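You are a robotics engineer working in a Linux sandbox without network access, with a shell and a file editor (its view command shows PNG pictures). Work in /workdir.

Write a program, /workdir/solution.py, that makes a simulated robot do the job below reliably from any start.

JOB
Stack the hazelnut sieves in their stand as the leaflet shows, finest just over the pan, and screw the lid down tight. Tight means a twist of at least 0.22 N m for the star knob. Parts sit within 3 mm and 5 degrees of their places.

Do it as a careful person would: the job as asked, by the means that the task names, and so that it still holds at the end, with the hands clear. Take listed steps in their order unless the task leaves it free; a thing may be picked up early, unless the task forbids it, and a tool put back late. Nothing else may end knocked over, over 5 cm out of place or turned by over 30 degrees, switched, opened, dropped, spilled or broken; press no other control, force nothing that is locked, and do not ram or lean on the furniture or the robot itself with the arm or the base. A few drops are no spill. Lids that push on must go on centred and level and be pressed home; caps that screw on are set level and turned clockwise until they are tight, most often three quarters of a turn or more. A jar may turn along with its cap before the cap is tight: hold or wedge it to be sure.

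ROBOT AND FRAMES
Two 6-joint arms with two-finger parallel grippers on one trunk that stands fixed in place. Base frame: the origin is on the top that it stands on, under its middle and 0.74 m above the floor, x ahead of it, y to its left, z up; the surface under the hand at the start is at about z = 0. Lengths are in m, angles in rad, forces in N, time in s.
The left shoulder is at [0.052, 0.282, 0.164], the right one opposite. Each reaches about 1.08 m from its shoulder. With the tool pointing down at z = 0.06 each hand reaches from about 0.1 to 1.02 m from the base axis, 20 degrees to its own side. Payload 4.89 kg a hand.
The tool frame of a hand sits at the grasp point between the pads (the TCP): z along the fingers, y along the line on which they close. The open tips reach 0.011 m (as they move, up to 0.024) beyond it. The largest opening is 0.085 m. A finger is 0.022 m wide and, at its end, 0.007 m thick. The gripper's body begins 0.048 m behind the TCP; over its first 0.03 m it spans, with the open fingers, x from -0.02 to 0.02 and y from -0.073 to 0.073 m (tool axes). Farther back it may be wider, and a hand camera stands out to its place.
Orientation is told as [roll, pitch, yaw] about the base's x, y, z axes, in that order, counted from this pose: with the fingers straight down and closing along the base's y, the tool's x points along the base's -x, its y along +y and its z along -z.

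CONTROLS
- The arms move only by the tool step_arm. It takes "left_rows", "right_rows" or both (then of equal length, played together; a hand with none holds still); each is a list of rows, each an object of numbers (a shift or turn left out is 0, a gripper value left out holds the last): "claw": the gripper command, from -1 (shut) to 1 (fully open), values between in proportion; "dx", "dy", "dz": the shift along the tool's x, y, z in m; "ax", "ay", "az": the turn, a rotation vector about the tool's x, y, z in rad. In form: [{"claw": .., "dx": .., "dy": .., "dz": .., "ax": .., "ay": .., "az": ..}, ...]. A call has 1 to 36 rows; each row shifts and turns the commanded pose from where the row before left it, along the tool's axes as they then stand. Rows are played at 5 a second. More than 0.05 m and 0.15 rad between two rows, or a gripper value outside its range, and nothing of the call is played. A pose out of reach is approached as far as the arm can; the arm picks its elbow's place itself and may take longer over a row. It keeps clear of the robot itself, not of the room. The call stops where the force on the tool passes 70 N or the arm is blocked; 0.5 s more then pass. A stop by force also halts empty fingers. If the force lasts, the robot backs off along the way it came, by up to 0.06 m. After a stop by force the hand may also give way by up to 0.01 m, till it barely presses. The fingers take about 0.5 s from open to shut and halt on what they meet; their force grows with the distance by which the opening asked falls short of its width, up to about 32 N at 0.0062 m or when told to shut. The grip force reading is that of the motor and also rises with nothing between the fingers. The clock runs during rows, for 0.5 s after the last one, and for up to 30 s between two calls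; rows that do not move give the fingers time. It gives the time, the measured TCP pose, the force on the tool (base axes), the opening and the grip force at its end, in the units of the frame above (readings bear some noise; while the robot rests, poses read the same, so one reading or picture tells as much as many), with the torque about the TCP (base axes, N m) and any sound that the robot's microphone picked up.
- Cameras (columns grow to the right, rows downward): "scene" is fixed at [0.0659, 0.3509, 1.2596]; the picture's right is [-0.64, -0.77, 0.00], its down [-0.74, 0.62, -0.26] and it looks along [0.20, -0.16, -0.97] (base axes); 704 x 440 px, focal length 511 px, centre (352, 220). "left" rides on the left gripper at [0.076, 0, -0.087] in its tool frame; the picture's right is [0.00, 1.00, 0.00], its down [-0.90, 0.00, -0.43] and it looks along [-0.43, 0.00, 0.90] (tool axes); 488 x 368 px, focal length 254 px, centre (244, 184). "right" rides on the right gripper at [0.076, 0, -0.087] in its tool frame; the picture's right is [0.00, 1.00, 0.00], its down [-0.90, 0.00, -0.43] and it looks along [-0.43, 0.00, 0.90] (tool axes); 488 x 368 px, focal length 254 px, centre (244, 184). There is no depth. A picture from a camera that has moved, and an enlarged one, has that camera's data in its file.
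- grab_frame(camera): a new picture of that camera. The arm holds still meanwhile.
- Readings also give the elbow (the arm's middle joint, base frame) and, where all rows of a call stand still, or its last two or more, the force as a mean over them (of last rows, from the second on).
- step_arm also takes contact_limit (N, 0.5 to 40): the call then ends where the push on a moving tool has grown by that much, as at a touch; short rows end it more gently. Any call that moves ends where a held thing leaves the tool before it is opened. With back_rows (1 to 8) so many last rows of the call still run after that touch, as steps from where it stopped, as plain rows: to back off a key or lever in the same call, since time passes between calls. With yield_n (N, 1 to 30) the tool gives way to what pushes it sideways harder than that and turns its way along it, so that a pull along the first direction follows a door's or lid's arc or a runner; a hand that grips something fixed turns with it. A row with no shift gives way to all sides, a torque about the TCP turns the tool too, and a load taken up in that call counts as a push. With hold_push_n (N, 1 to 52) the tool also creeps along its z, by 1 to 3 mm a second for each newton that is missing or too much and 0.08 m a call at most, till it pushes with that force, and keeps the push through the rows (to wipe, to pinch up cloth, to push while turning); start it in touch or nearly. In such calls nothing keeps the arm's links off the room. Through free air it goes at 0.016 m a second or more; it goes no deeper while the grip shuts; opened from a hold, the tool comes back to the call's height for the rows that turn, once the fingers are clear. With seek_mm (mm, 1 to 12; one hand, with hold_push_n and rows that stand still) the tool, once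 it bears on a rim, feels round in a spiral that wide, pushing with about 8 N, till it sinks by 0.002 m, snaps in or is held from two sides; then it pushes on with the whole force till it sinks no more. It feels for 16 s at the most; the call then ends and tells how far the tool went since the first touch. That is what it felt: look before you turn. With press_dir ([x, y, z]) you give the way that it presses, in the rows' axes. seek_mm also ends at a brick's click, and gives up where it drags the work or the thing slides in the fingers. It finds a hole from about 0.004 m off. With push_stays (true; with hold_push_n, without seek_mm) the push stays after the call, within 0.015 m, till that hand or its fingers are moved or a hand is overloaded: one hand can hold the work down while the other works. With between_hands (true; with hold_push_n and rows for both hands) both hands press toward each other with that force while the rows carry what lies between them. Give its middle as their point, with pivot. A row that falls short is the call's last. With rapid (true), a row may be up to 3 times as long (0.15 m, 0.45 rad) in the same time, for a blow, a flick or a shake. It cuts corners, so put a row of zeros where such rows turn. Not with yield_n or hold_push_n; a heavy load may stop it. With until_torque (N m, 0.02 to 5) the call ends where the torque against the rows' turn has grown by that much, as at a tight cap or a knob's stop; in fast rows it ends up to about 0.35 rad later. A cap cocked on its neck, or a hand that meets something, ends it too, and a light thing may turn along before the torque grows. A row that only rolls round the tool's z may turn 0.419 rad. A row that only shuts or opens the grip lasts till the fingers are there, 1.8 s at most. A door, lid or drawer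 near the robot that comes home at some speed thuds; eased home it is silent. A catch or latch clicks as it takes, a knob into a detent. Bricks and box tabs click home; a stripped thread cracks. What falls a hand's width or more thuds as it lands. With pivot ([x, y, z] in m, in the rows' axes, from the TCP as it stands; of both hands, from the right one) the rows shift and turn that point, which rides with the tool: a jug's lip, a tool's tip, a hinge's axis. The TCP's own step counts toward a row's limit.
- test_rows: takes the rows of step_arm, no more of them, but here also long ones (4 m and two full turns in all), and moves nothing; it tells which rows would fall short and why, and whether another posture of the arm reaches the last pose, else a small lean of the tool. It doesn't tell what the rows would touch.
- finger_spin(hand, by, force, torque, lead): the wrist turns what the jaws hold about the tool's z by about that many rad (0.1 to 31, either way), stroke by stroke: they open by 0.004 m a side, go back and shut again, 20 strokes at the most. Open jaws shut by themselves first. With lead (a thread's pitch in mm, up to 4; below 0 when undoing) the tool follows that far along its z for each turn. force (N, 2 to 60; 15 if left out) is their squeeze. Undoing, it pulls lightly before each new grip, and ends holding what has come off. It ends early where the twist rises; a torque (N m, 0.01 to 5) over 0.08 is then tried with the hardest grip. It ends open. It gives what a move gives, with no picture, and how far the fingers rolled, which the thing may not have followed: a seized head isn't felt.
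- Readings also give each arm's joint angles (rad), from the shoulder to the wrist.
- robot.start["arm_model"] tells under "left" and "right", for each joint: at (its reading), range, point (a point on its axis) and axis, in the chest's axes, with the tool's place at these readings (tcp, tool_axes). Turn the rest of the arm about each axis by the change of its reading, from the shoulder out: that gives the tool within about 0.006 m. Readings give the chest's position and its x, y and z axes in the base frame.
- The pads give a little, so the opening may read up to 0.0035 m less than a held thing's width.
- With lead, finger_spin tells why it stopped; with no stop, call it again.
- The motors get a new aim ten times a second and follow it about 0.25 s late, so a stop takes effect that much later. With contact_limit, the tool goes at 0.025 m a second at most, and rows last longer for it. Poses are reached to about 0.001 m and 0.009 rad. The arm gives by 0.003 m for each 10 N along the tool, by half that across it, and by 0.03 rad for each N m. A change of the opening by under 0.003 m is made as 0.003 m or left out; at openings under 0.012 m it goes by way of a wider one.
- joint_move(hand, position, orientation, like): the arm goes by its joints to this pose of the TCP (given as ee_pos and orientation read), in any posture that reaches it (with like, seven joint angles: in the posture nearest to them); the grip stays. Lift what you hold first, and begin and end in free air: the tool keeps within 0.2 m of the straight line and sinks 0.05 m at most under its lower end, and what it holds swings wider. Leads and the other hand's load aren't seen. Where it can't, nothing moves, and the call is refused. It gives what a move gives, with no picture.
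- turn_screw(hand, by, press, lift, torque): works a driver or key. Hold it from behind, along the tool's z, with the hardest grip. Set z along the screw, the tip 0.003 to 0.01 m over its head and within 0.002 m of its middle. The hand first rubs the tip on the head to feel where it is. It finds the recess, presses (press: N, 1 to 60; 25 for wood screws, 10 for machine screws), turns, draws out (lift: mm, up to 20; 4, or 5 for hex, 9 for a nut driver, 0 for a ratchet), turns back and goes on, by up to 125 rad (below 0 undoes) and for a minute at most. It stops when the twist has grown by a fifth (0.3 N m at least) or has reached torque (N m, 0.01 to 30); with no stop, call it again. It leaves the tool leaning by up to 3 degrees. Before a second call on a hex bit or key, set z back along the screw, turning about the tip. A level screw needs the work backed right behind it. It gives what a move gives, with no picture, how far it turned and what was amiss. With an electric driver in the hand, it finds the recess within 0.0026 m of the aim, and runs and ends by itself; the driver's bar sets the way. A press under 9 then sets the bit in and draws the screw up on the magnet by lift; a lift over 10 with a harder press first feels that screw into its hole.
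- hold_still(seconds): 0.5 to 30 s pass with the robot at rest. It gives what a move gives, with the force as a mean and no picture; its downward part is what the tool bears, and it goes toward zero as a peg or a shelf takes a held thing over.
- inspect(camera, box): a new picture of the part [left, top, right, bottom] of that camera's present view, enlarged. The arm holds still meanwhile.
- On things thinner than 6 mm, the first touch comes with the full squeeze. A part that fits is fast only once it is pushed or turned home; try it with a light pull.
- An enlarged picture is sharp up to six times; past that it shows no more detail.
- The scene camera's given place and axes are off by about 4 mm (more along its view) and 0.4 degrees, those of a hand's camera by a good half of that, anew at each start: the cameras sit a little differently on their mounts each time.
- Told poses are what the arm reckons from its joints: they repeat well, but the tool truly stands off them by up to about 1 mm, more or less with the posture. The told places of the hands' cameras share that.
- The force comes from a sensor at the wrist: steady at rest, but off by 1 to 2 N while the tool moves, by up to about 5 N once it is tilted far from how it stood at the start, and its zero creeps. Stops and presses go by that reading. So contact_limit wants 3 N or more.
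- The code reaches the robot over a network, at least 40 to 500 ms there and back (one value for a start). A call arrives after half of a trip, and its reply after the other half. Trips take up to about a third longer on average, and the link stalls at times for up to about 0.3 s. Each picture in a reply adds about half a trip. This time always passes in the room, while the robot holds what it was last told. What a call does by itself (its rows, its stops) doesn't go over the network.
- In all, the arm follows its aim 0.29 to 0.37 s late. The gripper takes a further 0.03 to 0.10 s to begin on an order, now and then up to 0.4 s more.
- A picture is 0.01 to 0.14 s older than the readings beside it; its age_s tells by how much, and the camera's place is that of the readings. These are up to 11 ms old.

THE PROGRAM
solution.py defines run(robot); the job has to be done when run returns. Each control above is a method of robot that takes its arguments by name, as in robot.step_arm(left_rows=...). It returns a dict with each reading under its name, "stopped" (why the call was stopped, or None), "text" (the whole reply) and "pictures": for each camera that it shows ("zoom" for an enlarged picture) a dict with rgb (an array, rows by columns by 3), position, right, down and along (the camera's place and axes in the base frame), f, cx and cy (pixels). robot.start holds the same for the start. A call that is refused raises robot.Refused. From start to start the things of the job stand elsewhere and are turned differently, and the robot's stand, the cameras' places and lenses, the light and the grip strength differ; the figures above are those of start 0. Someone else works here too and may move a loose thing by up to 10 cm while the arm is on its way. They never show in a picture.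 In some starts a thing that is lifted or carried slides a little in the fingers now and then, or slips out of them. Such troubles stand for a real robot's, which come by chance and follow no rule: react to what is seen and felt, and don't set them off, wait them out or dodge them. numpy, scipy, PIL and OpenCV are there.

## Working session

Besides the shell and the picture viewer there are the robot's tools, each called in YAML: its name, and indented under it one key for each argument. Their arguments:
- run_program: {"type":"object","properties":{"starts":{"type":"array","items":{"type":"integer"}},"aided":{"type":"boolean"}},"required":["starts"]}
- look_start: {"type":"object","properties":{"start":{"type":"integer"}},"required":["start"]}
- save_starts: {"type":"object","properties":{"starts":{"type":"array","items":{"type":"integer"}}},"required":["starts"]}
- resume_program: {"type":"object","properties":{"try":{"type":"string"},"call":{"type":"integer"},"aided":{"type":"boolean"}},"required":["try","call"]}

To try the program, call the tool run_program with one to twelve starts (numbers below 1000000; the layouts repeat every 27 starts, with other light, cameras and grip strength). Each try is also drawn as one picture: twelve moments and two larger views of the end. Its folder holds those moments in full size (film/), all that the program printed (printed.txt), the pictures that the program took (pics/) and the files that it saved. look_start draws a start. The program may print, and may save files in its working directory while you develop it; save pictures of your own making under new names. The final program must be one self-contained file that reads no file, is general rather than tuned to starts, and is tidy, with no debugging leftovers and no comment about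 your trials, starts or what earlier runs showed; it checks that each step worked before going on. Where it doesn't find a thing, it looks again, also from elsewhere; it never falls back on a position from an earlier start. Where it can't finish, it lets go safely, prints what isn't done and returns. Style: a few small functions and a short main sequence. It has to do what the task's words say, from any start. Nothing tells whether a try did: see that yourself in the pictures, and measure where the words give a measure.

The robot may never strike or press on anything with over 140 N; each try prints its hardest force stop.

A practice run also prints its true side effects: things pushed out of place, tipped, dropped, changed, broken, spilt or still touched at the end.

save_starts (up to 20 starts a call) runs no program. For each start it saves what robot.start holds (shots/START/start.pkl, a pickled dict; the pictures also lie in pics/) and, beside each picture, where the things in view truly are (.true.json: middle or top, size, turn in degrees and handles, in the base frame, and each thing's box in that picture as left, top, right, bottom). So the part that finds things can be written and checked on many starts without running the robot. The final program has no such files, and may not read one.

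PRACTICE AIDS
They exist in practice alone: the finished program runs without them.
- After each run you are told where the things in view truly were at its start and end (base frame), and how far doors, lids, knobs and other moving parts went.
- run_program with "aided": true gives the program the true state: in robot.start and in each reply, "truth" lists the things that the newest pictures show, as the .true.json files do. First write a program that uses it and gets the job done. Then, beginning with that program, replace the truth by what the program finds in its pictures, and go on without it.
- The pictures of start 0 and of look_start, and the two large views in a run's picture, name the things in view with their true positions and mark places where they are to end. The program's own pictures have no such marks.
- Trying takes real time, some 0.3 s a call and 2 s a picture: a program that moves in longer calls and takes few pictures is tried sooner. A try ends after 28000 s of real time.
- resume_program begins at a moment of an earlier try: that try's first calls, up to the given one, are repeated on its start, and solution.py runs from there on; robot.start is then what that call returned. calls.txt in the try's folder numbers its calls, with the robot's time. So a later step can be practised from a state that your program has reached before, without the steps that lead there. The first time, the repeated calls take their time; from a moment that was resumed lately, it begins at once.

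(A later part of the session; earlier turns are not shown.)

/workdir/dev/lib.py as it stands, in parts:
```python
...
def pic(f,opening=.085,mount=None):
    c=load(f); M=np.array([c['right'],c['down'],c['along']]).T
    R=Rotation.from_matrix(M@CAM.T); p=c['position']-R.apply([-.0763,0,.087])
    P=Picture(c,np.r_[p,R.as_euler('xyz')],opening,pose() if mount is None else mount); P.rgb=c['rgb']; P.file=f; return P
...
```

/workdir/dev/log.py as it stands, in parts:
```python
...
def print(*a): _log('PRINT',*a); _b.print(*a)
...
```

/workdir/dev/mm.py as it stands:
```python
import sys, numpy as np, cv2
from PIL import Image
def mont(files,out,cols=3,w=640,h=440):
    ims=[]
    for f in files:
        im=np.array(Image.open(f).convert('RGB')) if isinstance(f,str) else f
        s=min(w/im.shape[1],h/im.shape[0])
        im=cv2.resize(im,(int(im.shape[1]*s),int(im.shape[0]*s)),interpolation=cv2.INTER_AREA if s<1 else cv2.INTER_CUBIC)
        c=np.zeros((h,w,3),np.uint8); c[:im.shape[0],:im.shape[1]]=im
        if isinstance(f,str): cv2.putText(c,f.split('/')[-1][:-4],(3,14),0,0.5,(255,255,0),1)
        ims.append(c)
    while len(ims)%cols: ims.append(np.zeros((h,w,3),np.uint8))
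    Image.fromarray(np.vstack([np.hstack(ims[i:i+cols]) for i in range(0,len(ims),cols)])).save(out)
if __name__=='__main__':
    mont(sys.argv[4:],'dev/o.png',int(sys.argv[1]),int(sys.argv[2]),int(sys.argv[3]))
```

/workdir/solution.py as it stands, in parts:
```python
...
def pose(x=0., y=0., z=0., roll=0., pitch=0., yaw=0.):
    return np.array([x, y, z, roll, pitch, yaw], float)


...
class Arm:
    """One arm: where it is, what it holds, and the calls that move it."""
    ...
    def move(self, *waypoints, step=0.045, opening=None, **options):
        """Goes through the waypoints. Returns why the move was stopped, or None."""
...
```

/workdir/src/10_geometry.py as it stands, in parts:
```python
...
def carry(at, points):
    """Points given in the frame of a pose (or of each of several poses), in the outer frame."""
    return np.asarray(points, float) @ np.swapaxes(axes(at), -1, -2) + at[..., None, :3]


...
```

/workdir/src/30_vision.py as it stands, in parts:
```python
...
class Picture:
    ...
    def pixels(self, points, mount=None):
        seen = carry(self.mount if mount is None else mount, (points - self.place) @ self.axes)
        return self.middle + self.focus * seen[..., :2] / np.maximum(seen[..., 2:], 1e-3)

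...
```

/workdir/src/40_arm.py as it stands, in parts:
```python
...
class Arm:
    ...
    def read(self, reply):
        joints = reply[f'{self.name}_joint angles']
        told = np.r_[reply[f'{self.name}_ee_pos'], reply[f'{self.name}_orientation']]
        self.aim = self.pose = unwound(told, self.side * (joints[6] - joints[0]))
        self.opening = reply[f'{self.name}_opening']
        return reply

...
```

```bash
cd /workdir; cat src/30_vision.py; cat dev/b.sh dev/final.sh; cat dev/main_peek.py
```

```text
# ---------------------------------------------------------------- seeing

CELL = 0.004
GRID = np.mgrid[-0.08:0.95:CELL, -0.95:1.05:CELL].transpose(1, 2, 0)


def above(value, limit, width=0.1):
    return np.clip(0.5 + (value - limit) / width, 0, 1)


def colour_layers(rgb):
    """How much each pixel looks like each material, judged against the wood of the bench."""
    red, green, blue = np.log(cv2.GaussianBlur(rgb, (0, 0), 0.6) + 8).transpose(2, 0, 1)
    warm, sallow = red - green, green - blue
    wood = (warm > 0.1) & (warm < 0.4) & (sallow > 0.18) & (sallow < 0.6) & (green > 3.9)
    if wood.any():
        warm, sallow = warm - np.median(warm[wood]), sallow - np.median(sallow[wood])
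    layers = {'red': above(warm, 0.22),
              'yellow': above(sallow, 0.22) * above(warm, -0.15),
              'green': above(-warm, 0.3) * above(sallow, -0.2),
              'blue': above(-sallow, 0.45, 0.06) * above(-warm, 0.22)}
    plain = 1 - np.max(list(layers.values()), 0)
    wooden = above(warm + sallow, -0.26)
    shade = np.log(cv2.medianBlur(rgb[..., 1].astype(np.uint8), 51) + 8.) - green
    dark = plain * np.maximum(above(shade, 0.45), (1 - wooden) * above(shade, -0.1)).astype(np.float32)
    return dict(layers, bench=plain * wooden, lit=plain * wooden * (1 - dark), grey=plain * (1 - wooden),
                plain=plain, dark=dark)


def edge_layers(rgb):
    """The structure tensor (xx, 2xy, yy) of the picture at twice its size."""
    channels = [cv2.resize(channel, None, fx=2, fy=2, interpolation=cv2.INTER_CUBIC)
                for channel in cv2.split(cv2.GaussianBlur(rgb, (0, 0), 0.7))]
    level = cv2.GaussianBlur(sum(channels) / 3, (0, 0), 16) + 20
    tensor = np.zeros((*level.shape, 3), np.float32)
    for channel in channels:
        dy, dx = (slope / level for slope in np.gradient(channel))
        tensor[..., 0] += dx * dx
        tensor[..., 1] += 2 * dx * dy
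        tensor[..., 2] += dy * dy
    return tensor


def sample(layer, spots):
    return cv2.remap(layer, spots.astype(np.float32), None, cv2.INTER_LINEAR)


class Picture:
    """A picture of a hand's camera. `mount` is how far that camera sits off its told place."""

    def __init__(self, shot, hand, opening, mount):
        self.rgb, self.mount, self.place = shot['rgb'], mount, np.array(shot['position'])
        self.axes = np.array([shot['right'], shot['down'], shot['along']]).T
        self.focus, self.middle = shot['f'], np.array([shot['cx'], shot['cy']]) - 0.5
        self.free = np.ones(self.rgb.shape[:2], np.float32)    # 0 where something hides the room
        jaw = opening / 2
        finger = (-0.013, 0.013), (jaw - 0.001, jaw + 0.017), (jaw / 4 - 0.025, 0.04)
        link = (-0.02, 0.02), (jaw, jaw + 0.04), (0.024, 0.05)
        palm = (-0.03, 0.02), (0., 0.08), (0.058, 0.06)
        for box, side in itertools.product((finger, link, palm), (1, -1)):
            self.hide(hand, box[0], side * np.array(box[1]), box[2])

    @cached_property
    def colours(self):
        return colour_layers(self.rgb.astype(np.float32))

    @cached_property
    def edges(self):
        return edge_layers(self.rgb.astype(np.float32))

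    def hide(self, frame, *box):
        """Leaves out what lies behind a box, given by its spans along the frame's axes."""
        corners = self.pixels(carry(frame, list(itertools.product(*box))))
        cv2.fillConvexPoly(self.free, cv2.convexHull(corners.round().astype(np.int32)), 0)

    def pixels(self, points, mount=None):
        seen = carry(self.mount if mount is None else mount, (points - self.place) @ self.axes)
        return self.middle + self.focus * seen[..., :2] / np.maximum(seen[..., 2:], 1e-3)

    def from_above(self, z):
        """The colour layers laid out on GRID at height z, and where the picture shows that plane."""
        spots = self.pixels(np.dstack([GRID, np.full(GRID.shape[:2], z)]))
        seen = sample(self.free, spots)
        return {colour: seen * sample(layer, spots) for colour, layer in self.colours.items()}, seen

    def on_edges(self, outlines):
        """For each piece of these outlines: the contrast across it, how true to its course
        the edge there runs (0 to 1), and whether it is in view."""
        spots, ahead = np.split(self.pixels(outlines), 2, axis=1)
        tx, ty = (ahead - spots).transpose(2, 0, 1)
        xx, xy, yy = sample(self.edges, 2 * spots + 0.5).transpose(2, 0, 1)
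        across = abs(xx * ty * ty - xy * tx * ty + yy * tx * tx) / (tx * tx + ty * ty + 1e-9)
        return np.sqrt(across), across / (xx + yy + 1e-9), sample(self.free, spots)


def marks(name, yaw):
    """What a part looks like from above: areas, each with the colour that it should have."""
    u, v = np.mgrid[-36:37, -36:37] * CELL
    x, y = abs(u * np.cos(yaw) + v * np.sin(yaw)), abs(v * np.cos(yaw) - u * np.sin(yaw))
    r = np.hypot(u, v)

    def band(inner, outer):
        return (r >= inner) & (r < outer)

    if name == 'knob':
        return [('dark', band(0, 0.013)), ('lit', band(0.024, 0.03))]
    if name == 'pan':
        return [('grey', band(0, 0.04)), ('grey', band(0.05, 0.058)), ('bench', band(0.066, 0.076))]
    if name == 'lid':
        return [('grey', band(0, 0.056)), ('grey', (x < 0.01) & (y > 0.066) & (y < 0.088)),
                ('bench', band(0.067, 0.078) & (x > 0.024))]
    if name == 'stand':
        edge = np.maximum(x - 0.07, y - 0.098)
        return [('grey', edge < -0.02), ('grey', (edge > -0.014) & (edge < -0.003)),
                ('bench', (edge > 0.006) & (edge < 0.022))]
    return [(name, band(0.052, 0.062)), ('plain', band(0, 0.025))]


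def likeness(layers, seen, areas):
    """For each cell of GRID: the least share of its colour that any of the areas has there."""
    shares = []
    for colour, area in areas:
        kernel = (area / area.sum()).astype(np.float32)
        found, shown = (cv2.filter2D(layer, -1, kernel, borderType=cv2.BORDER_CONSTANT)
                        for layer in (layers[colour], seen))
        shares.append(found / np.maximum(shown, 0.6 if colour == 'lit' else 0.85))
    return np.min(shares, 0)


def sightings(picture, name):
    """Where the picture seems to show that part standing on the bench, as (likeness, pose)."""
    layers, seen = picture.from_above({'lid': 0.014, 'knob': 0.014, 'stand': 0.028}.get(name, 0.036))
    yaws = np.arange(-6, 6) * np.pi / 12 if SHAPES[name].symmetry == 2 else [0.]
    maps = np.array([likeness(layers, seen, marks(name, yaw)) for yaw in yaws])
    best, found = maps.max(0), []
    while best.max() > (0.45 if name in RINGS[1:] else 0.6):
        cell = np.unravel_index(best.argmax(), best.shape)
        found.append((best[cell], pose(*GRID[cell], yaw=yaws[maps[:, cell[0], cell[1]].argmax()])))
        best[np.linalg.norm(GRID - GRID[cell], axis=2) < 1.5 * SHAPES[name].discs[0, 2]] = 0
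    return found


def fit(picture, name, guess, play, pivot=None):
    """The pose near the guess at which the part's edges lie best on those of the picture, and the
    share of them that it shows. `play` is how far it may be shifted and turned about the pivot."""
    pivot = SHAPES[name].middle(guess) if pivot is None else pivot
    local = chain(inverse(pivot), guess)
    shown = SHAPES[name].edges(carry(inverse(guess), [picture.place])[0])
    edges, free = carry(local, shown), play > 0

    def changes(values):
        full = np.zeros((values.shape[1], 6))
        full[:, free] = values.T * play[free]
        return full

    def misfit(values):
        contrast, true, seen = picture.on_edges(carry(pivot, carry(changes(values), edges)))
        step = seen * contrast * true ** 2
        return 0.04 * abs(values).sum(0) - (step / (step + 0.05)).mean(1)

    best = differential_evolution(misfit, [(-1, 1)] * free.sum(), strategy='rand1bin', popsize=20,
                                  mutation=(0.3, 0.8), recombination=0.9, maxiter=200, tol=0.001,
                                  polish=False, vectorized=True, updating='deferred', seed=1)
    found = chain(chain(pivot, changes(best.x[:, None])[0]), local)
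    contrast, true, seen = picture.on_edges(carry(found, shown)[None])
    return found, (seen * contrast * true ** 8 > 0.02).sum() / max(seen.sum(), 0.4 * seen.size)


def calibrate(pictures, stands):
    """The camera's mount and the stand's pose that explain where each picture shows the stand."""
    points = STAND.points[::8]
    spots = [picture.pixels(carry(stand, points)) for picture, stand in zip(pictures, stands)]

    def misfit(values):
        stand = carry(pose(*values[6:8], yaw=values[8]), points)
        errors = [picture.pixels(stand, values[:6]) - seen for picture, seen in zip(pictures, spots)]
        return np.r_[np.ravel(errors), values[:3] / 0.002, values[3:6] / 0.004]

    values = least_squares(misfit, np.r_[np.zeros(6), stands[0][[0, 1, 5]]]).x
    return values[:6], pose(*values[6:8], yaw=values[8])


cd /workdir; cat src/*.py dev/log.py > solution.py; python3 -m py_compile solution.py && echo built
cd /workdir; cat src/*.py | python3 -c "import sys; open('solution.py','w').write(sys.stdin.read().rstrip()+'\n')"; python3 -m py_compile solution.py && md5sum solution.py
def run(robot):
    s=robot.start
    print(s['stopped'])
    for k in ('left_ee_pos','left_orientation','left_contact_force','left_ft_torque','left_opening','left_joint angles','left_elbow','right_ee_pos'): print(k,s.get(k))
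    robot.grab_frame(camera='left'); robot.grab_frame(camera='right'); robot.grab_frame(camera='scene')
```

```bash
cd /workdir; cat runs/057_start3001/printed.txt; cat runs/058_start3001/printed.txt; ls runs/057_start3001/pics runs/058_start3001/pics runs/058_start3001/film; cat dev/lib.py
```

```text
stopped in row 6 (left hand): the force on the tool changed by as much as was asked; the commanded pose now lies on the row's line, as far along as the tool got
left_ee_pos [0.2673, 0.1857, 0.0823]
left_orientation [-0.003, -0.005, 0.234]
left_contact_force [-0.3, 0.6, 1.3]
left_ft_torque [-0.08, -0.06, -0.01]
left_opening 0.0549
left_joint angles [0.403, -0.293, 0.0, 2.546, 2.26, 1.571, 0.637]
left_elbow [-0.0559, 0.462, 0.571]
right_ee_pos [0.4199, -0.2503, 0.4192]
stopped in row 16 (left hand): the force on the tool passed its limit at 111 N (the readings are from after the stop); the commanded pose is now the measured one
left_ee_pos [0.2659, 0.1871, 0.1135]
left_orientation [0.002, 0.009, -0.529]
left_contact_force [0.0, -0.2, 0.9]
left_ft_torque [0.02, 0.0, 0.02]
left_opening 0.0549
left_joint angles [0.405, -0.363, 0.0, 2.484, 2.112, 1.574, -0.124]
left_elbow [-0.0809, 0.473, 0.561]
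right_ee_pos [0.4196, -0.2494, 0.4203]
runs/057_start3001/pics:
300_left.json
300_left.png
301_right.json
301_right.png
302_scene.json
302_scene.png

runs/058_start3001/film:
00_421s.png
01_444s.png
02_468s.png
03_493s.png
04_520s.png
05_548s.png
06_548s.png
07_577s.png
08_608s.png
09_640s.png
10_655s.png
11_655s.png

runs/058_start3001/pics:
498_left.json
498_left.png
499_right.json
499_right.png
500_scene.json
500_scene.png
import glob,json,re,sys,time,os,numpy as np,cv2
sys.path.insert(0,'dev');from u import load,save
from mm import mont
for f in ('00_head','10_geometry','20_parts','30_vision'): exec(open(f'src/{f}.py').read())
LAY=json.load(open('dev/layouts.json'))
np.set_printoptions(precision=4,suppress=True,linewidth=170)
CAM=np.array([[0,1,0],[.9035,0,.4286],[.4286,0,-.9035]]).T
def pic(f,opening=.085,mount=None):
    c=load(f); M=np.array([c['right'],c['down'],c['along']]).T
    R=Rotation.from_matrix(M@CAM.T); p=c['position']-R.apply([-.0763,0,.087])
    P=Picture(c,np.r_[p,R.as_euler('xyz')],opening,pose() if mount is None else mount); P.rgb=c['rgb']; P.file=f; return P
def startof(f): return int(re.search(r'(?:start|shots/)(\d+)',f).group(1))
def truth(s,name):
    k={'pan':'sieve pan','lid':'sieve lid','knob':'star knob'}.get(name,name+' sieve')
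    return [t for t in LAY[str(s%27)] if t['name']==k]
def handpics(d): return [f for f in sorted(glob.glob(d+'/pics/*.png')) if re.search('left|right',f)]
def draw(P,name,at,z=2,crop=False,edges=None):
    im=cv2.resize(P.rgb,None,fx=z,fy=z,interpolation=cv2.INTER_CUBIC); e=SHAPES[name].edges(carry(inverse(at),[P.place])[0]) if edges is None else edges; e=e[:len(e)//2]
    uv=(P.pixels(carry(at,e))+.5)*z-.5
    for u,v in uv.clip(-1e4,1e4): cv2.circle(im,(int(u*16),int(v*16)),14,(255,0,255),-1,cv2.LINE_AA,4)
    if crop:
        a=np.maximum(uv.min(0)-12*z,0).astype(int);b=(uv.max(0)+12*z).astype(int);im=im[a[1]:b[1],a[0]:b[0]]
    return im
def handof(P):
    R=Rotation.from_matrix(P.axes@CAM.T); return np.r_[P.place-R.apply([-.0763,0,.087]),R.as_euler('xyz')]
```

View /workdir/runs/057_start3001/pics/302_scene.png

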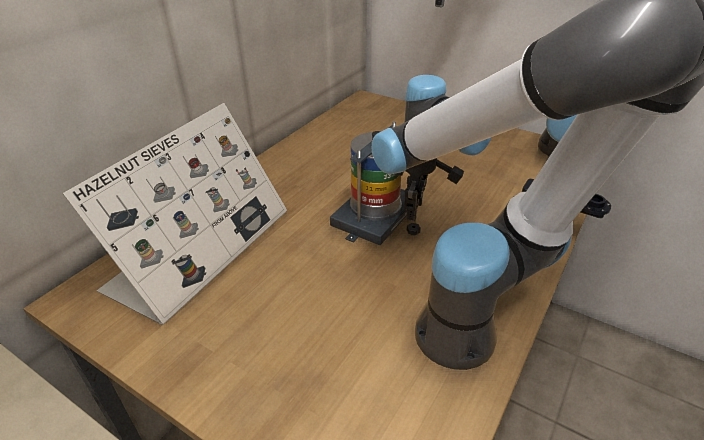

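View /workdir/runs/058_start3001/film.png

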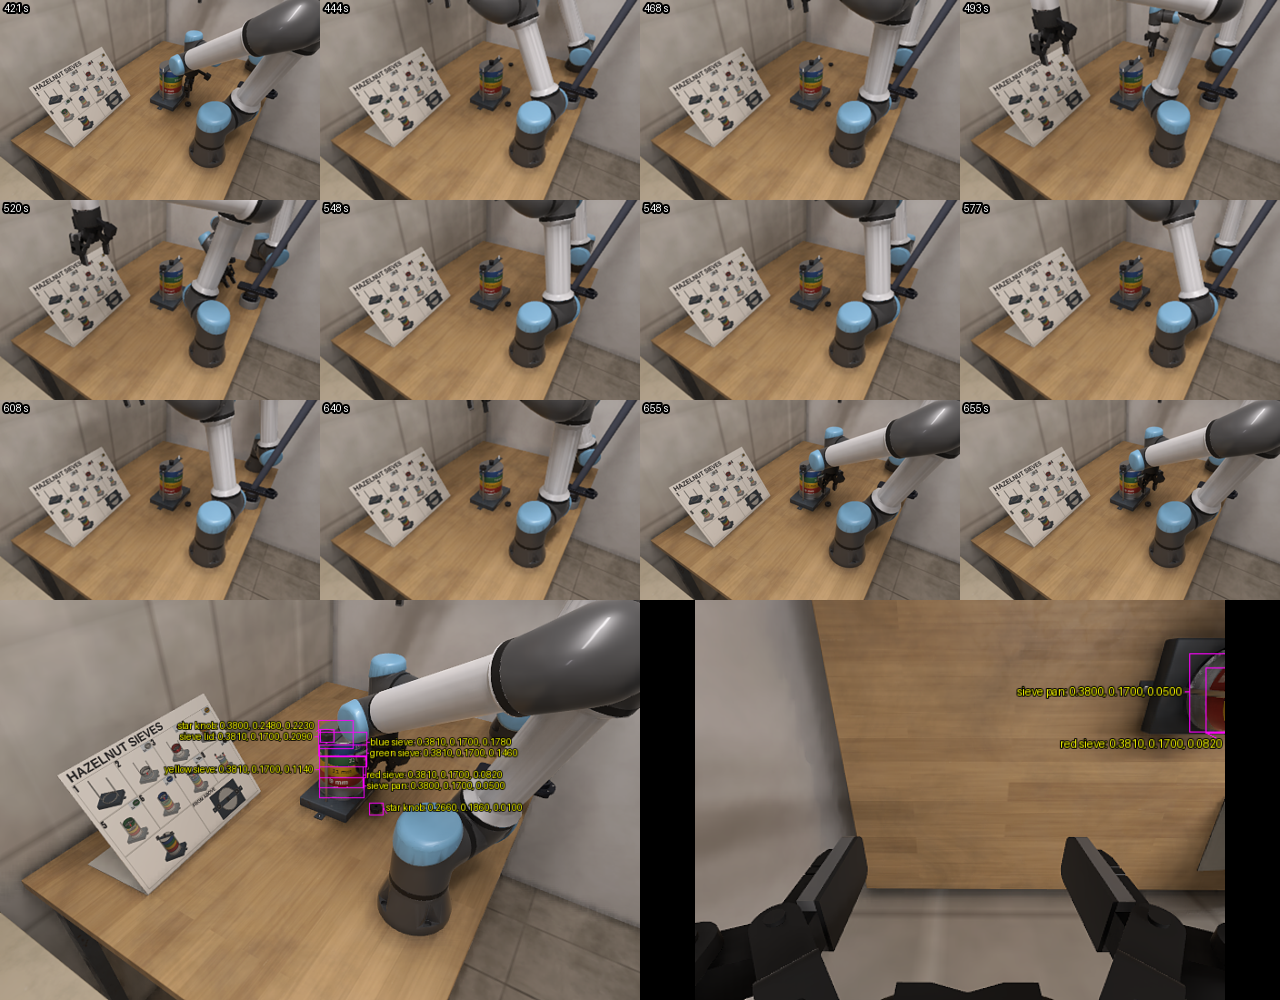

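```bash
cd /workdir; cat > dev/main_side.py <<'E'
def run(robot):
    s=robot.start
    if 'arm_model' not in s:
        import pickle
        s['arm_model']={'left':{'point':[[0.06,0.42,0.0]]},'right':{'point':[[0.06,-0.42,0.0]]}}
    r=Arm(robot,'right')
    robot.inspect(camera='scene',box=[320,110,480,250])
    print(r.move(pose(0.36,-0.2,0.3,0.6,0.44), pose(0.33,-0.13,0.2,1.25,0.44)), r.pose)
    robot.grab_frame(camera='right')
    robot.inspect(camera='right',box=[120,60,380,300])
    robot.grab_frame(camera='left')
    print(robot.hold_still(seconds=1)['text'])
E
cat src/*.py dev/main_side.py > solution.py; cat dev/main_2023.py | head -30
```

```text
def run(robot):
    robot.start['arm_model']={'left':{'point':[[.06,.42,0]]},'right':{'point':[[.06,-.42,0]]}}
    cell=Cell(robot); cal={'left': [[0.00172, 0.001, -0.00259, -0.0017, 0.0002, 0.00444], [0.3305, -0.03051, 0.0, 0.0, 0.0, 0.00303]], 'right': [[-0.00028, -0.00026, 0.00146, -0.0029, -0.0002, 0.00132], [0.33002, -0.03004, 0.0, 0.0, 0.0, 0.00093]]}
    for arm in cell.arms: arm.mount,arm.stand=map(np.array,cal[arm.name])
    cell.stand=cell.arms[1].stand; cell.walls=(0.785, -0.6829999999999999, 0.6670000000000001); cell.leaflet=np.array([[0.56, 0.106, 0.02, 0.07], [0.56, 0.138, 0.02, 0.07], [0.56, 0.17, 0.02, 0.07], [0.56, 0.202, 0.02, 0.07], [0.56, 0.234, 0.02, 0.07], [0.56, 0.266, 0.02, 0.07], [0.56, 0.298, 0.02, 0.07], [0.56, 0.33, 0.02, 0.07], [0.56, 0.362, 0.02, 0.07], [0.592, 0.106, 0.02, 0.115], [0.592, 0.138, 0.02, 0.115], [0.592, 0.17, 0.02, 0.115], [0.592, 0.202, 0.02, 0.115], [0.592, 0.234, 0.02, 0.115], [0.592, 0.266, 0.02, 0.115], [0.592, 0.298, 0.02, 0.115], [0.592, 0.33, 0.02, 0.115], [0.592, 0.362, 0.02, 0.115], [0.592, 0.394, 0.02, 0.115], [0.592, 0.426, 0.02, 0.115], [0.592, 0.458, 0.02, 0.115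], [0.592, 0.49, 0.02, 0.115], [0.592, 0.522, 0.02, 0.115], [0.592, 0.554, 0.02, 0.115], [0.592, 0.586, 0.02, 0.115], [0.592, 0.618, 0.02, 0.115], [0.592, 0.65, 0.02, 0.115], [0.624, 0.106, 0.02, 0.16], [0.624, 0.138, 0.02, 0.16], [0.624, 0.17, 0.02, 0.16], [0.624, 0.202, 0.02, 0.16], [0.624, 0.234, 0.02, 0.16], [0.624, 0.266, 0.02, 0.16], [0.624, 0.298, 0.02, 0.16], [0.624, 0.33, 0.02, 0.16], [0.624, 0.362, 0.02, 0.16], [0.624, 0.394, 0.02, 0.16], [0.624, 0.426, 0.02, 0.16], [0.624, 0.458, 0.02, 0.16], [0.624, 0.49, 0.02, 0.16], [0.624, 0.522, 0.02, 0.16], [0.624, 0.554, 0.02, 0.16], [0.624, 0.586, 0.02, 0.16], [0.624, 0.618, 0.02, 0.16], [0.624, 0.65, 0.02, 0.16], [0.656, 0.106, 0.02, 0.204], [0.656, 0.138, 0.02, 0.204], [0.656, 0.17, 0.02, 0.204], [0.656, 0.202, 0.02, 0.204], [0.656, 0.234, 0.02, 0.204], [0.656, 0.266, 0.02, 0.204], [0.656, 0.298, 0.02, 0.204], [0.656, 0.33, 0.02, 0.204], [0.656, 0.362, 0.02, 0.204], [0.656, 0.394, 0.02, 0.204], [0.656, 0.426, 0.02, 0.204], [0.656, 0.458, 0.02, 0.204], [0.656, 0.49, 0.02, 0.204], [0.656, 0.522, 0.02, 0.204], [0.656, 0.554, 0.02, 0.204], [0.656, 0.586, 0.02, 0.204], [0.656, 0.618, 0.02, 0.204], [0.656, 0.65, 0.02, 0.204], [0.688, 0.106, 0.02, 0.249], [0.688, 0.138, 0.02, 0.249], [0.688, 0.17, 0.02, 0.249], [0.688, 0.202, 0.02, 0.249], [0.688, 0.234, 0.02, 0.249], [0.688, 0.266, 0.02, 0.249], [0.688, 0.298, 0.02, 0.249], [0.688, 0.33, 0.02, 0.249], [0.688, 0.362, 0.02, 0.249], [0.688, 0.394, 0.02, 0.249], [0.688, 0.426, 0.02, 0.249], [0.688, 0.458, 0.02, 0.249], [0.688, 0.49, 0.02, 0.249], [0.688, 0.522, 0.02, 0.249], [0.688, 0.554, 0.02, 0.249], [0.688, 0.586, 0.02, 0.249], [0.688, 0.618, 0.02, 0.249], [0.688, 0.65, 0.02, 0.249], [0.72, 0.106, 0.02, 0.27], [0.72, 0.138, 0.02, 0.27], [0.72, 0.17, 0.02, 0.27], [0.72, 0.202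, 0.02, 0.27], [0.72, 0.234, 0.02, 0.27], [0.72, 0.266, 0.02, 0.27], [0.72, 0.298, 0.02, 0.27], [0.72, 0.33, 0.02, 0.27], [0.72, 0.362, 0.02, 0.27], [0.72, 0.394, 0.02, 0.27], [0.72, 0.426, 0.02, 0.27], [0.72, 0.458, 0.02, 0.27], [0.72, 0.49, 0.02, 0.27], [0.72, 0.522, 0.02, 0.27], [0.72, 0.554, 0.02, 0.27], [0.72, 0.586, 0.02, 0.27], [0.72, 0.618, 0.02, 0.27], [0.72, 0.65, 0.02, 0.27], [0.752, 0.138, 0.02, 0.27], [0.752, 0.17, 0.02, 0.27], [0.752, 0.202, 0.02, 0.27], [0.752, 0.234, 0.02, 0.27], [0.752, 0.266, 0.02, 0.27], [0.752, 0.298, 0.02, 0.27], [0.752, 0.33, 0.02, 0.27], [0.752, 0.362, 0.02, 0.27], [0.752, 0.394, 0.02, 0.27], [0.752, 0.426, 0.02, 0.27], [0.752, 0.458, 0.02, 0.27], [0.752, 0.49, 0.02, 0.27], [0.752, 0.522, 0.02, 0.27], [0.752, 0.554, 0.02, 0.27], [0.752, 0.586, 0.02, 0.27], [0.752, 0.618, 0.02, 0.27], [0.752, 0.65, 0.02, 0.27]]); cell.done=7
    try:
        search(cell); stack(cell); screw_down(cell); check_knobs(cell); print('done')
    except Trouble as t: print('not done',t)
    withdraw(cell)
```

resume_program:
  try: "056_start3001"
  call: 261

```text
start 3001: the program ran to its end; ended at 428 s after 6 calls; force stops 0; side effects: sv green is still touched; picture: runs/059_start3001/film.png
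truly, at the start (base frame, m): sieve pan middle [0.524, -0.065, 0.02], turned -103.0 degrees; red sieve middle [0.271, -0.292, 0.02], turned 70.0 degrees; yellow sieve middle [0.406, 0.683, 0.02], turned -153.0 degrees; green sieve middle [0.235, -0.048, 0.02], turned -81.0 degrees; blue sieve middle [0.573, 0.119, 0.02], turned 53.0 degrees; sieve lid middle [0.392, 0.41, 0.019], turned 162.0 degrees; star knob middle [0.266, 0.186, 0.01], turned 15.0 degrees; star knob middle [0.441, -0.207, 0.01], turned -50.0 degrees; leaflet middle [0.659, 0.494, 0.133], turned -86.0 degrees
truly, at the end (base frame, m): sieve pan middle [0.38, 0.17, 0.05], turned -42.0 degrees; red sieve middle [0.381, 0.17, 0.082], turned 83.0 degrees; yellow sieve middle [0.381, 0.17, 0.114], turned 91.0 degrees; green sieve middle [0.381, 0.17, 0.146], turned 10.0 degrees; blue sieve middle [0.381, 0.17, 0.178], turned 24.0 degrees; sieve lid middle [0.381, 0.17, 0.209], turned 90.0 degrees; star knob middle [0.266, 0.186, 0.01], turned 15.0 degrees
None [ 0.3293 -0.1301  0.1998  1.25    0.44   -0.003 ]
time: 428.3
left_ee_pos: [0.2674, 0.1857, 0.0823]
left_orientation: [-0.003, -0.004, 0.234]
left_contact_force: [-0.1, 0.5, 1.2]
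left_mean force: [-0.03, 0.68, 1.16]
left_ft_torque: [-0.06, -0.04, -0.01]
left_opening: 0.0549
left_gripper_force: 0.1
left_joint angles: [0.403, -0.293, 0.0, 2.545, 2.258, 1.569, 0.637]
left_elbow: [-0.0559, 0.462, 0.571]
right_ee_pos: [0.3294, -0.1303, 0.2001]
right_orientation: [1.246, 0.438, -0.003]
right_contact_force: [0.1, 1.7, -0.5]
right_mean force: [0.21, 1.92, -0.51]
right_ft_torque: [0.0, -0.04, 0.0]
right_opening: 0.0853
right_gripper_force: 0.1
right_joint angles: [-0.255, -0.25, 0.0, 2.438, 1.286, 0.485, -0.503]
right_elbow: [-0.04, -0.3868, 0.5761]
chest position: [0.0001, -0.0, 0.1641]
chest axes: [[1.0, 0.0, 0.0], [0.0, 1.0, 0.0], [0.0, 0.0, 1.0]]
```

```bash
cd /workdir; ls runs/059_start3001/pics; python3 -c "
exec(open('dev/lib.py').read())
fs=sorted(glob.glob('runs/059_start3001/pics/*.png')); print(fs); mont(fs,'dev/o.png',2,700,560)"
```

```text
301_zoom.json
301_zoom.png
303_right.json
303_right.png
304_zoom.json
304_zoom.png
305_left.json
305_left.png
['runs/059_start3001/pics/301_zoom.png', 'runs/059_start3001/pics/303_right.png', 'runs/059_start3001/pics/304_zoom.png', 'runs/059_start3001/pics/305_left.png']
```

View /workdir/dev/o.png

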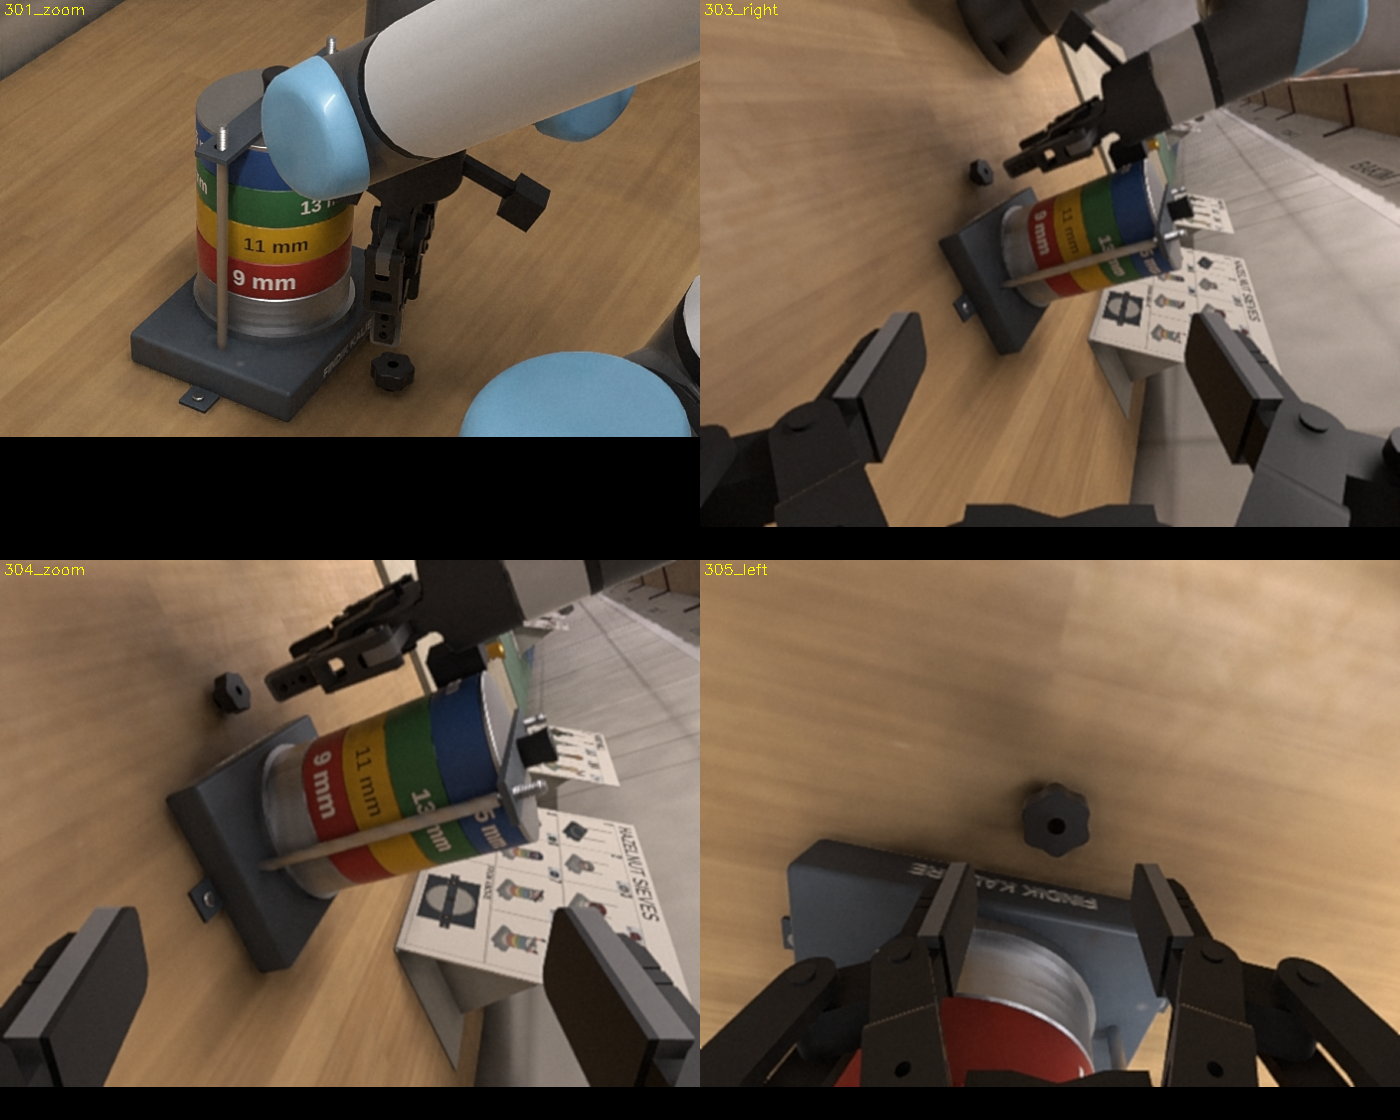

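```bash
cd /workdir; cat > dev/main_side.py <<'E'
def run(robot):
    s=robot.start
    s['arm_model']={'left':{'point':[[0.06,0.42,0.0]]},'right':{'point':[[0.06,-0.42,0.0]]}}
    r=Arm(robot,'right'); l=Arm(robot,'left')
    print(r.move(pose(0.36,-0.2,0.3,0.6,0.44), pose(0.36,-0.07,0.17,1.5,0.2)), r.pose)
    robot.grab_frame(camera='right')
    print(r.move(pose(0.40,-0.07,0.2,1.5,0.44)), r.pose)
    print(l.move(pose(0.25,0.186,0.082,0,0,0.234),pose(0.25,0.186,0.35,0,0,0.)), l.pose)
    print(r.move(pose(0.33,-0.07,0.45,1.5,0.44)), r.pose)
    robot.grab_frame(camera='right')
    print(l.move(pose(0.27,0.186,0.35,0,0,-1.57)), l.pose)
    robot.grab_frame(camera='right')
    print(l.move(pose(0.27,0.186,0.35,0,0,1.57)), l.pose)
    robot.grab_frame(camera='right')
E
cat src/*.py dev/main_side.py > solution.py
```

```text
(no output)
```

resume_program:
  try: "056_start3001"
  call: 261

```text
start 3001: the program ran to its end; ended at 444 s after 10 calls; force stops 0; side effects: none; picture: runs/060_start3001/film.png
truly, at the start (base frame, m): sieve pan middle [0.524, -0.065, 0.02], turned -103.0 degrees; red sieve middle [0.271, -0.292, 0.02], turned 70.0 degrees; yellow sieve middle [0.406, 0.683, 0.02], turned -153.0 degrees; green sieve middle [0.235, -0.048, 0.02], turned -81.0 degrees; blue sieve middle [0.573, 0.119, 0.02], turned 53.0 degrees; sieve lid middle [0.392, 0.41, 0.019], turned 162.0 degrees; star knob middle [0.266, 0.186, 0.01], turned 15.0 degrees; star knob middle [0.441, -0.207, 0.01], turned -50.0 degrees; leaflet middle [0.659, 0.494, 0.133], turned -86.0 degrees
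truly, at the end (base frame, m): sieve pan middle [0.38, 0.17, 0.05], turned -42.0 degrees; red sieve middle [0.381, 0.17, 0.082], turned 83.0 degrees; yellow sieve middle [0.381, 0.17, 0.114], turned 91.0 degrees; green sieve middle [0.381, 0.17, 0.146], turned 10.0 degrees; blue sieve middle [0.381, 0.17, 0.178], turned 24.0 degrees; sieve lid middle [0.381, 0.17, 0.209], turned 90.0 degrees; star knob middle [0.266, 0.186, 0.01], turned 15.0 degrees; star knob middle [0.441, -0.207, 0.01], turned -50.0 degrees
None [ 3.59700000e-01 -7.02000000e-02  1.69600000e-01  1.50100000e+00
  1.97000000e-01 -1.11022302e-16]
None [ 3.99700000e-01 -7.04000000e-02  2.00300000e-01  1.50100000e+00
  4.38000000e-01  1.11022302e-16]
None [0.2507 0.1863 0.3498 0.     0.006  0.    ]
None [ 0.3308 -0.0704  0.4501  1.499   0.443   0.002 ]
None [ 0.2711  0.1858  0.3501 -0.005   0.002  -1.576 ]
None [ 0.2714  0.1859  0.3501 -0.002   0.002   1.571 ]
```

```bash
cd /workdir; python3 -c "
exec(open('dev/lib.py').read())
fs=sorted(glob.glob('runs/060_start3001/pics/*.png')); print(fs); mont(fs,'dev/o.png',2,732,552)"
```

```text
['runs/060_start3001/pics/302_right.png', 'runs/060_start3001/pics/306_right.png', 'runs/060_start3001/pics/308_right.png', 'runs/060_start3001/pics/310_right.png']
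```

View /workdir/dev/o.png

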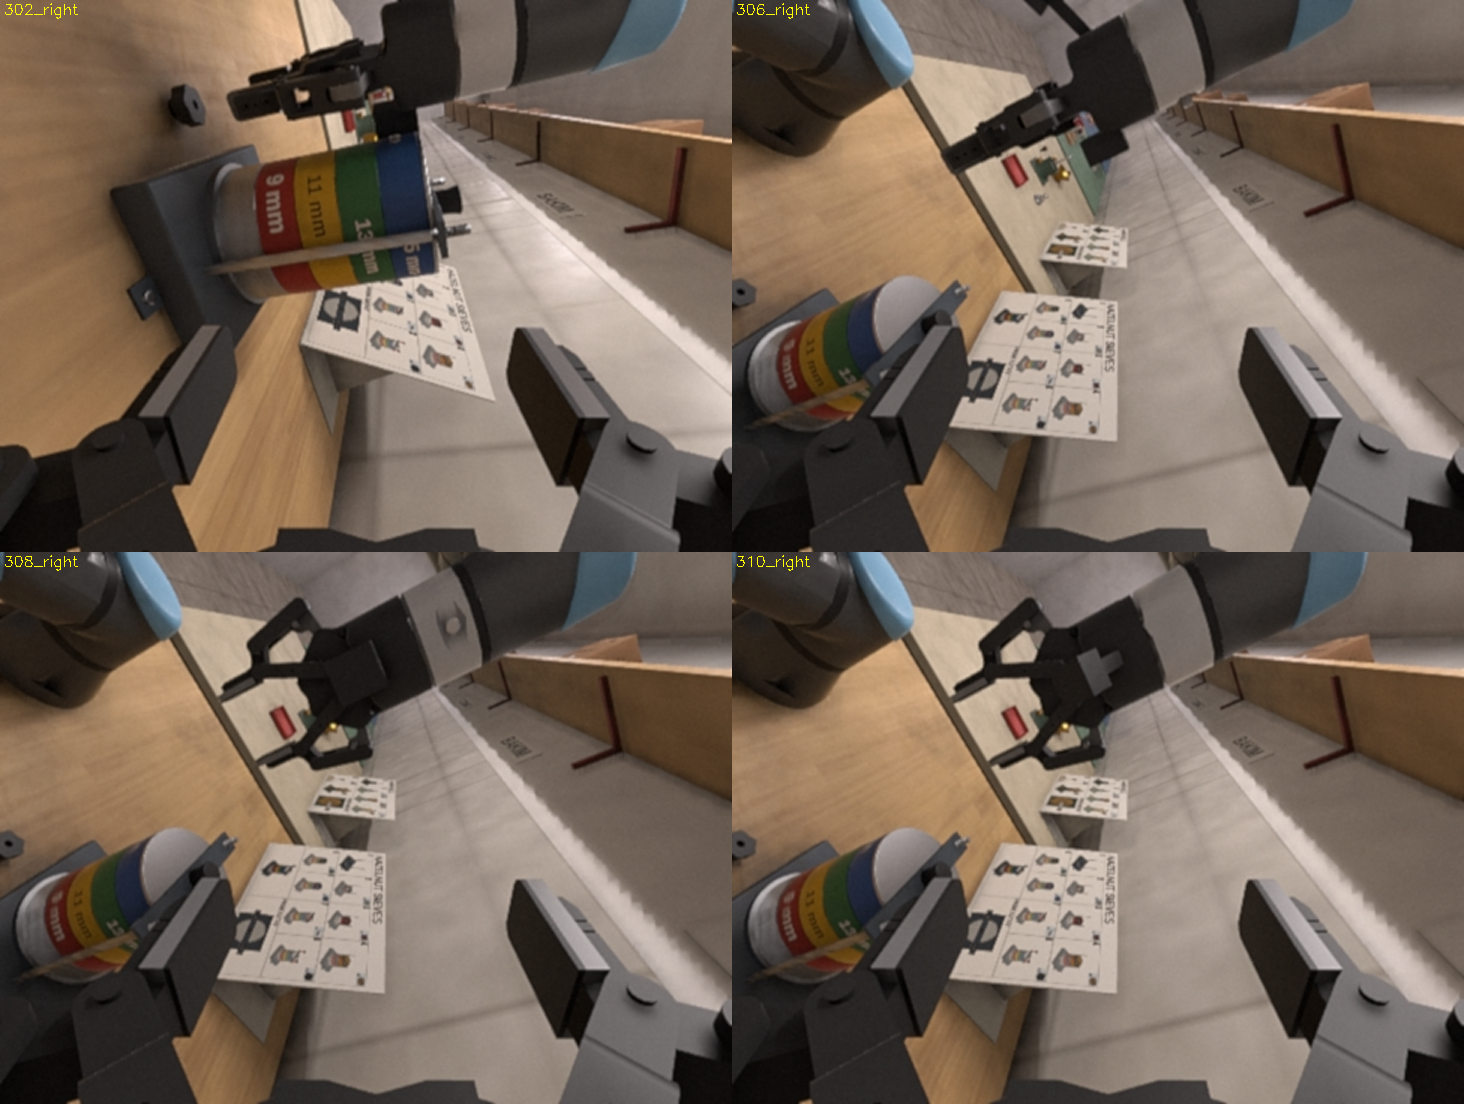

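```bash
cd /workdir; cat > dev/t66.py <<'E'
exec(open('dev/lib.py').read())
D='runs/060_start3001/pics/'
ims=[]
for n,hand in ((306,pose(0.2507,0.1863,0.3498,0,0.006,0)),(308,pose(0.2711,0.1858,0.3501,-0.005,0.002,-1.576))):
    P=pic(D+'%d_right.png'%n)
    # rectify a plane through the hand's frame
    s=np.arange(-0.12,0.12,0.0004); z=np.arange(0.2,-0.04,-0.0004)
    S,Z=np.meshgrid(s,z)
    for off in ((0.,-0.017) if n==306 else (0.058,)):
        pts=np.dstack([S,off+0*S,Z]) if n==306 else np.dstack([off+0*S,S,Z])
        uv=P.pixels(carry(hand,pts))
        im=cv2.remap(np.clip(255*(P.rgb/255.)**0.6,0,255).astype(np.uint8),uv.astype(np.float32),None,cv2.INTER_CUBIC)
        for k in range(-10,11,2):
            u=int((k/100+0.12)/0.0004); cv2.line(im,(u,0),(u,599),(255,255,0) if k==0 else (0,200,200),1); cv2.putText(im,str(k),(u+2,590),0,.4,(255,0,0))
        for k in range(-2,20,2):
            v=int((0.2-k/100)/0.0004); cv2.line(im,(0,v),(599,v),(255,255,0) if k==0 else (0,200,200),1); cv2.putText(im,str(k),(2,v-2),0,.4,(255,0,0))
        ims.append(im)
cv2.imwrite('dev/o.png',np.hstack(ims)[...,::-1])
E
python3 dev/t66.py
```

```text
(no output)
```

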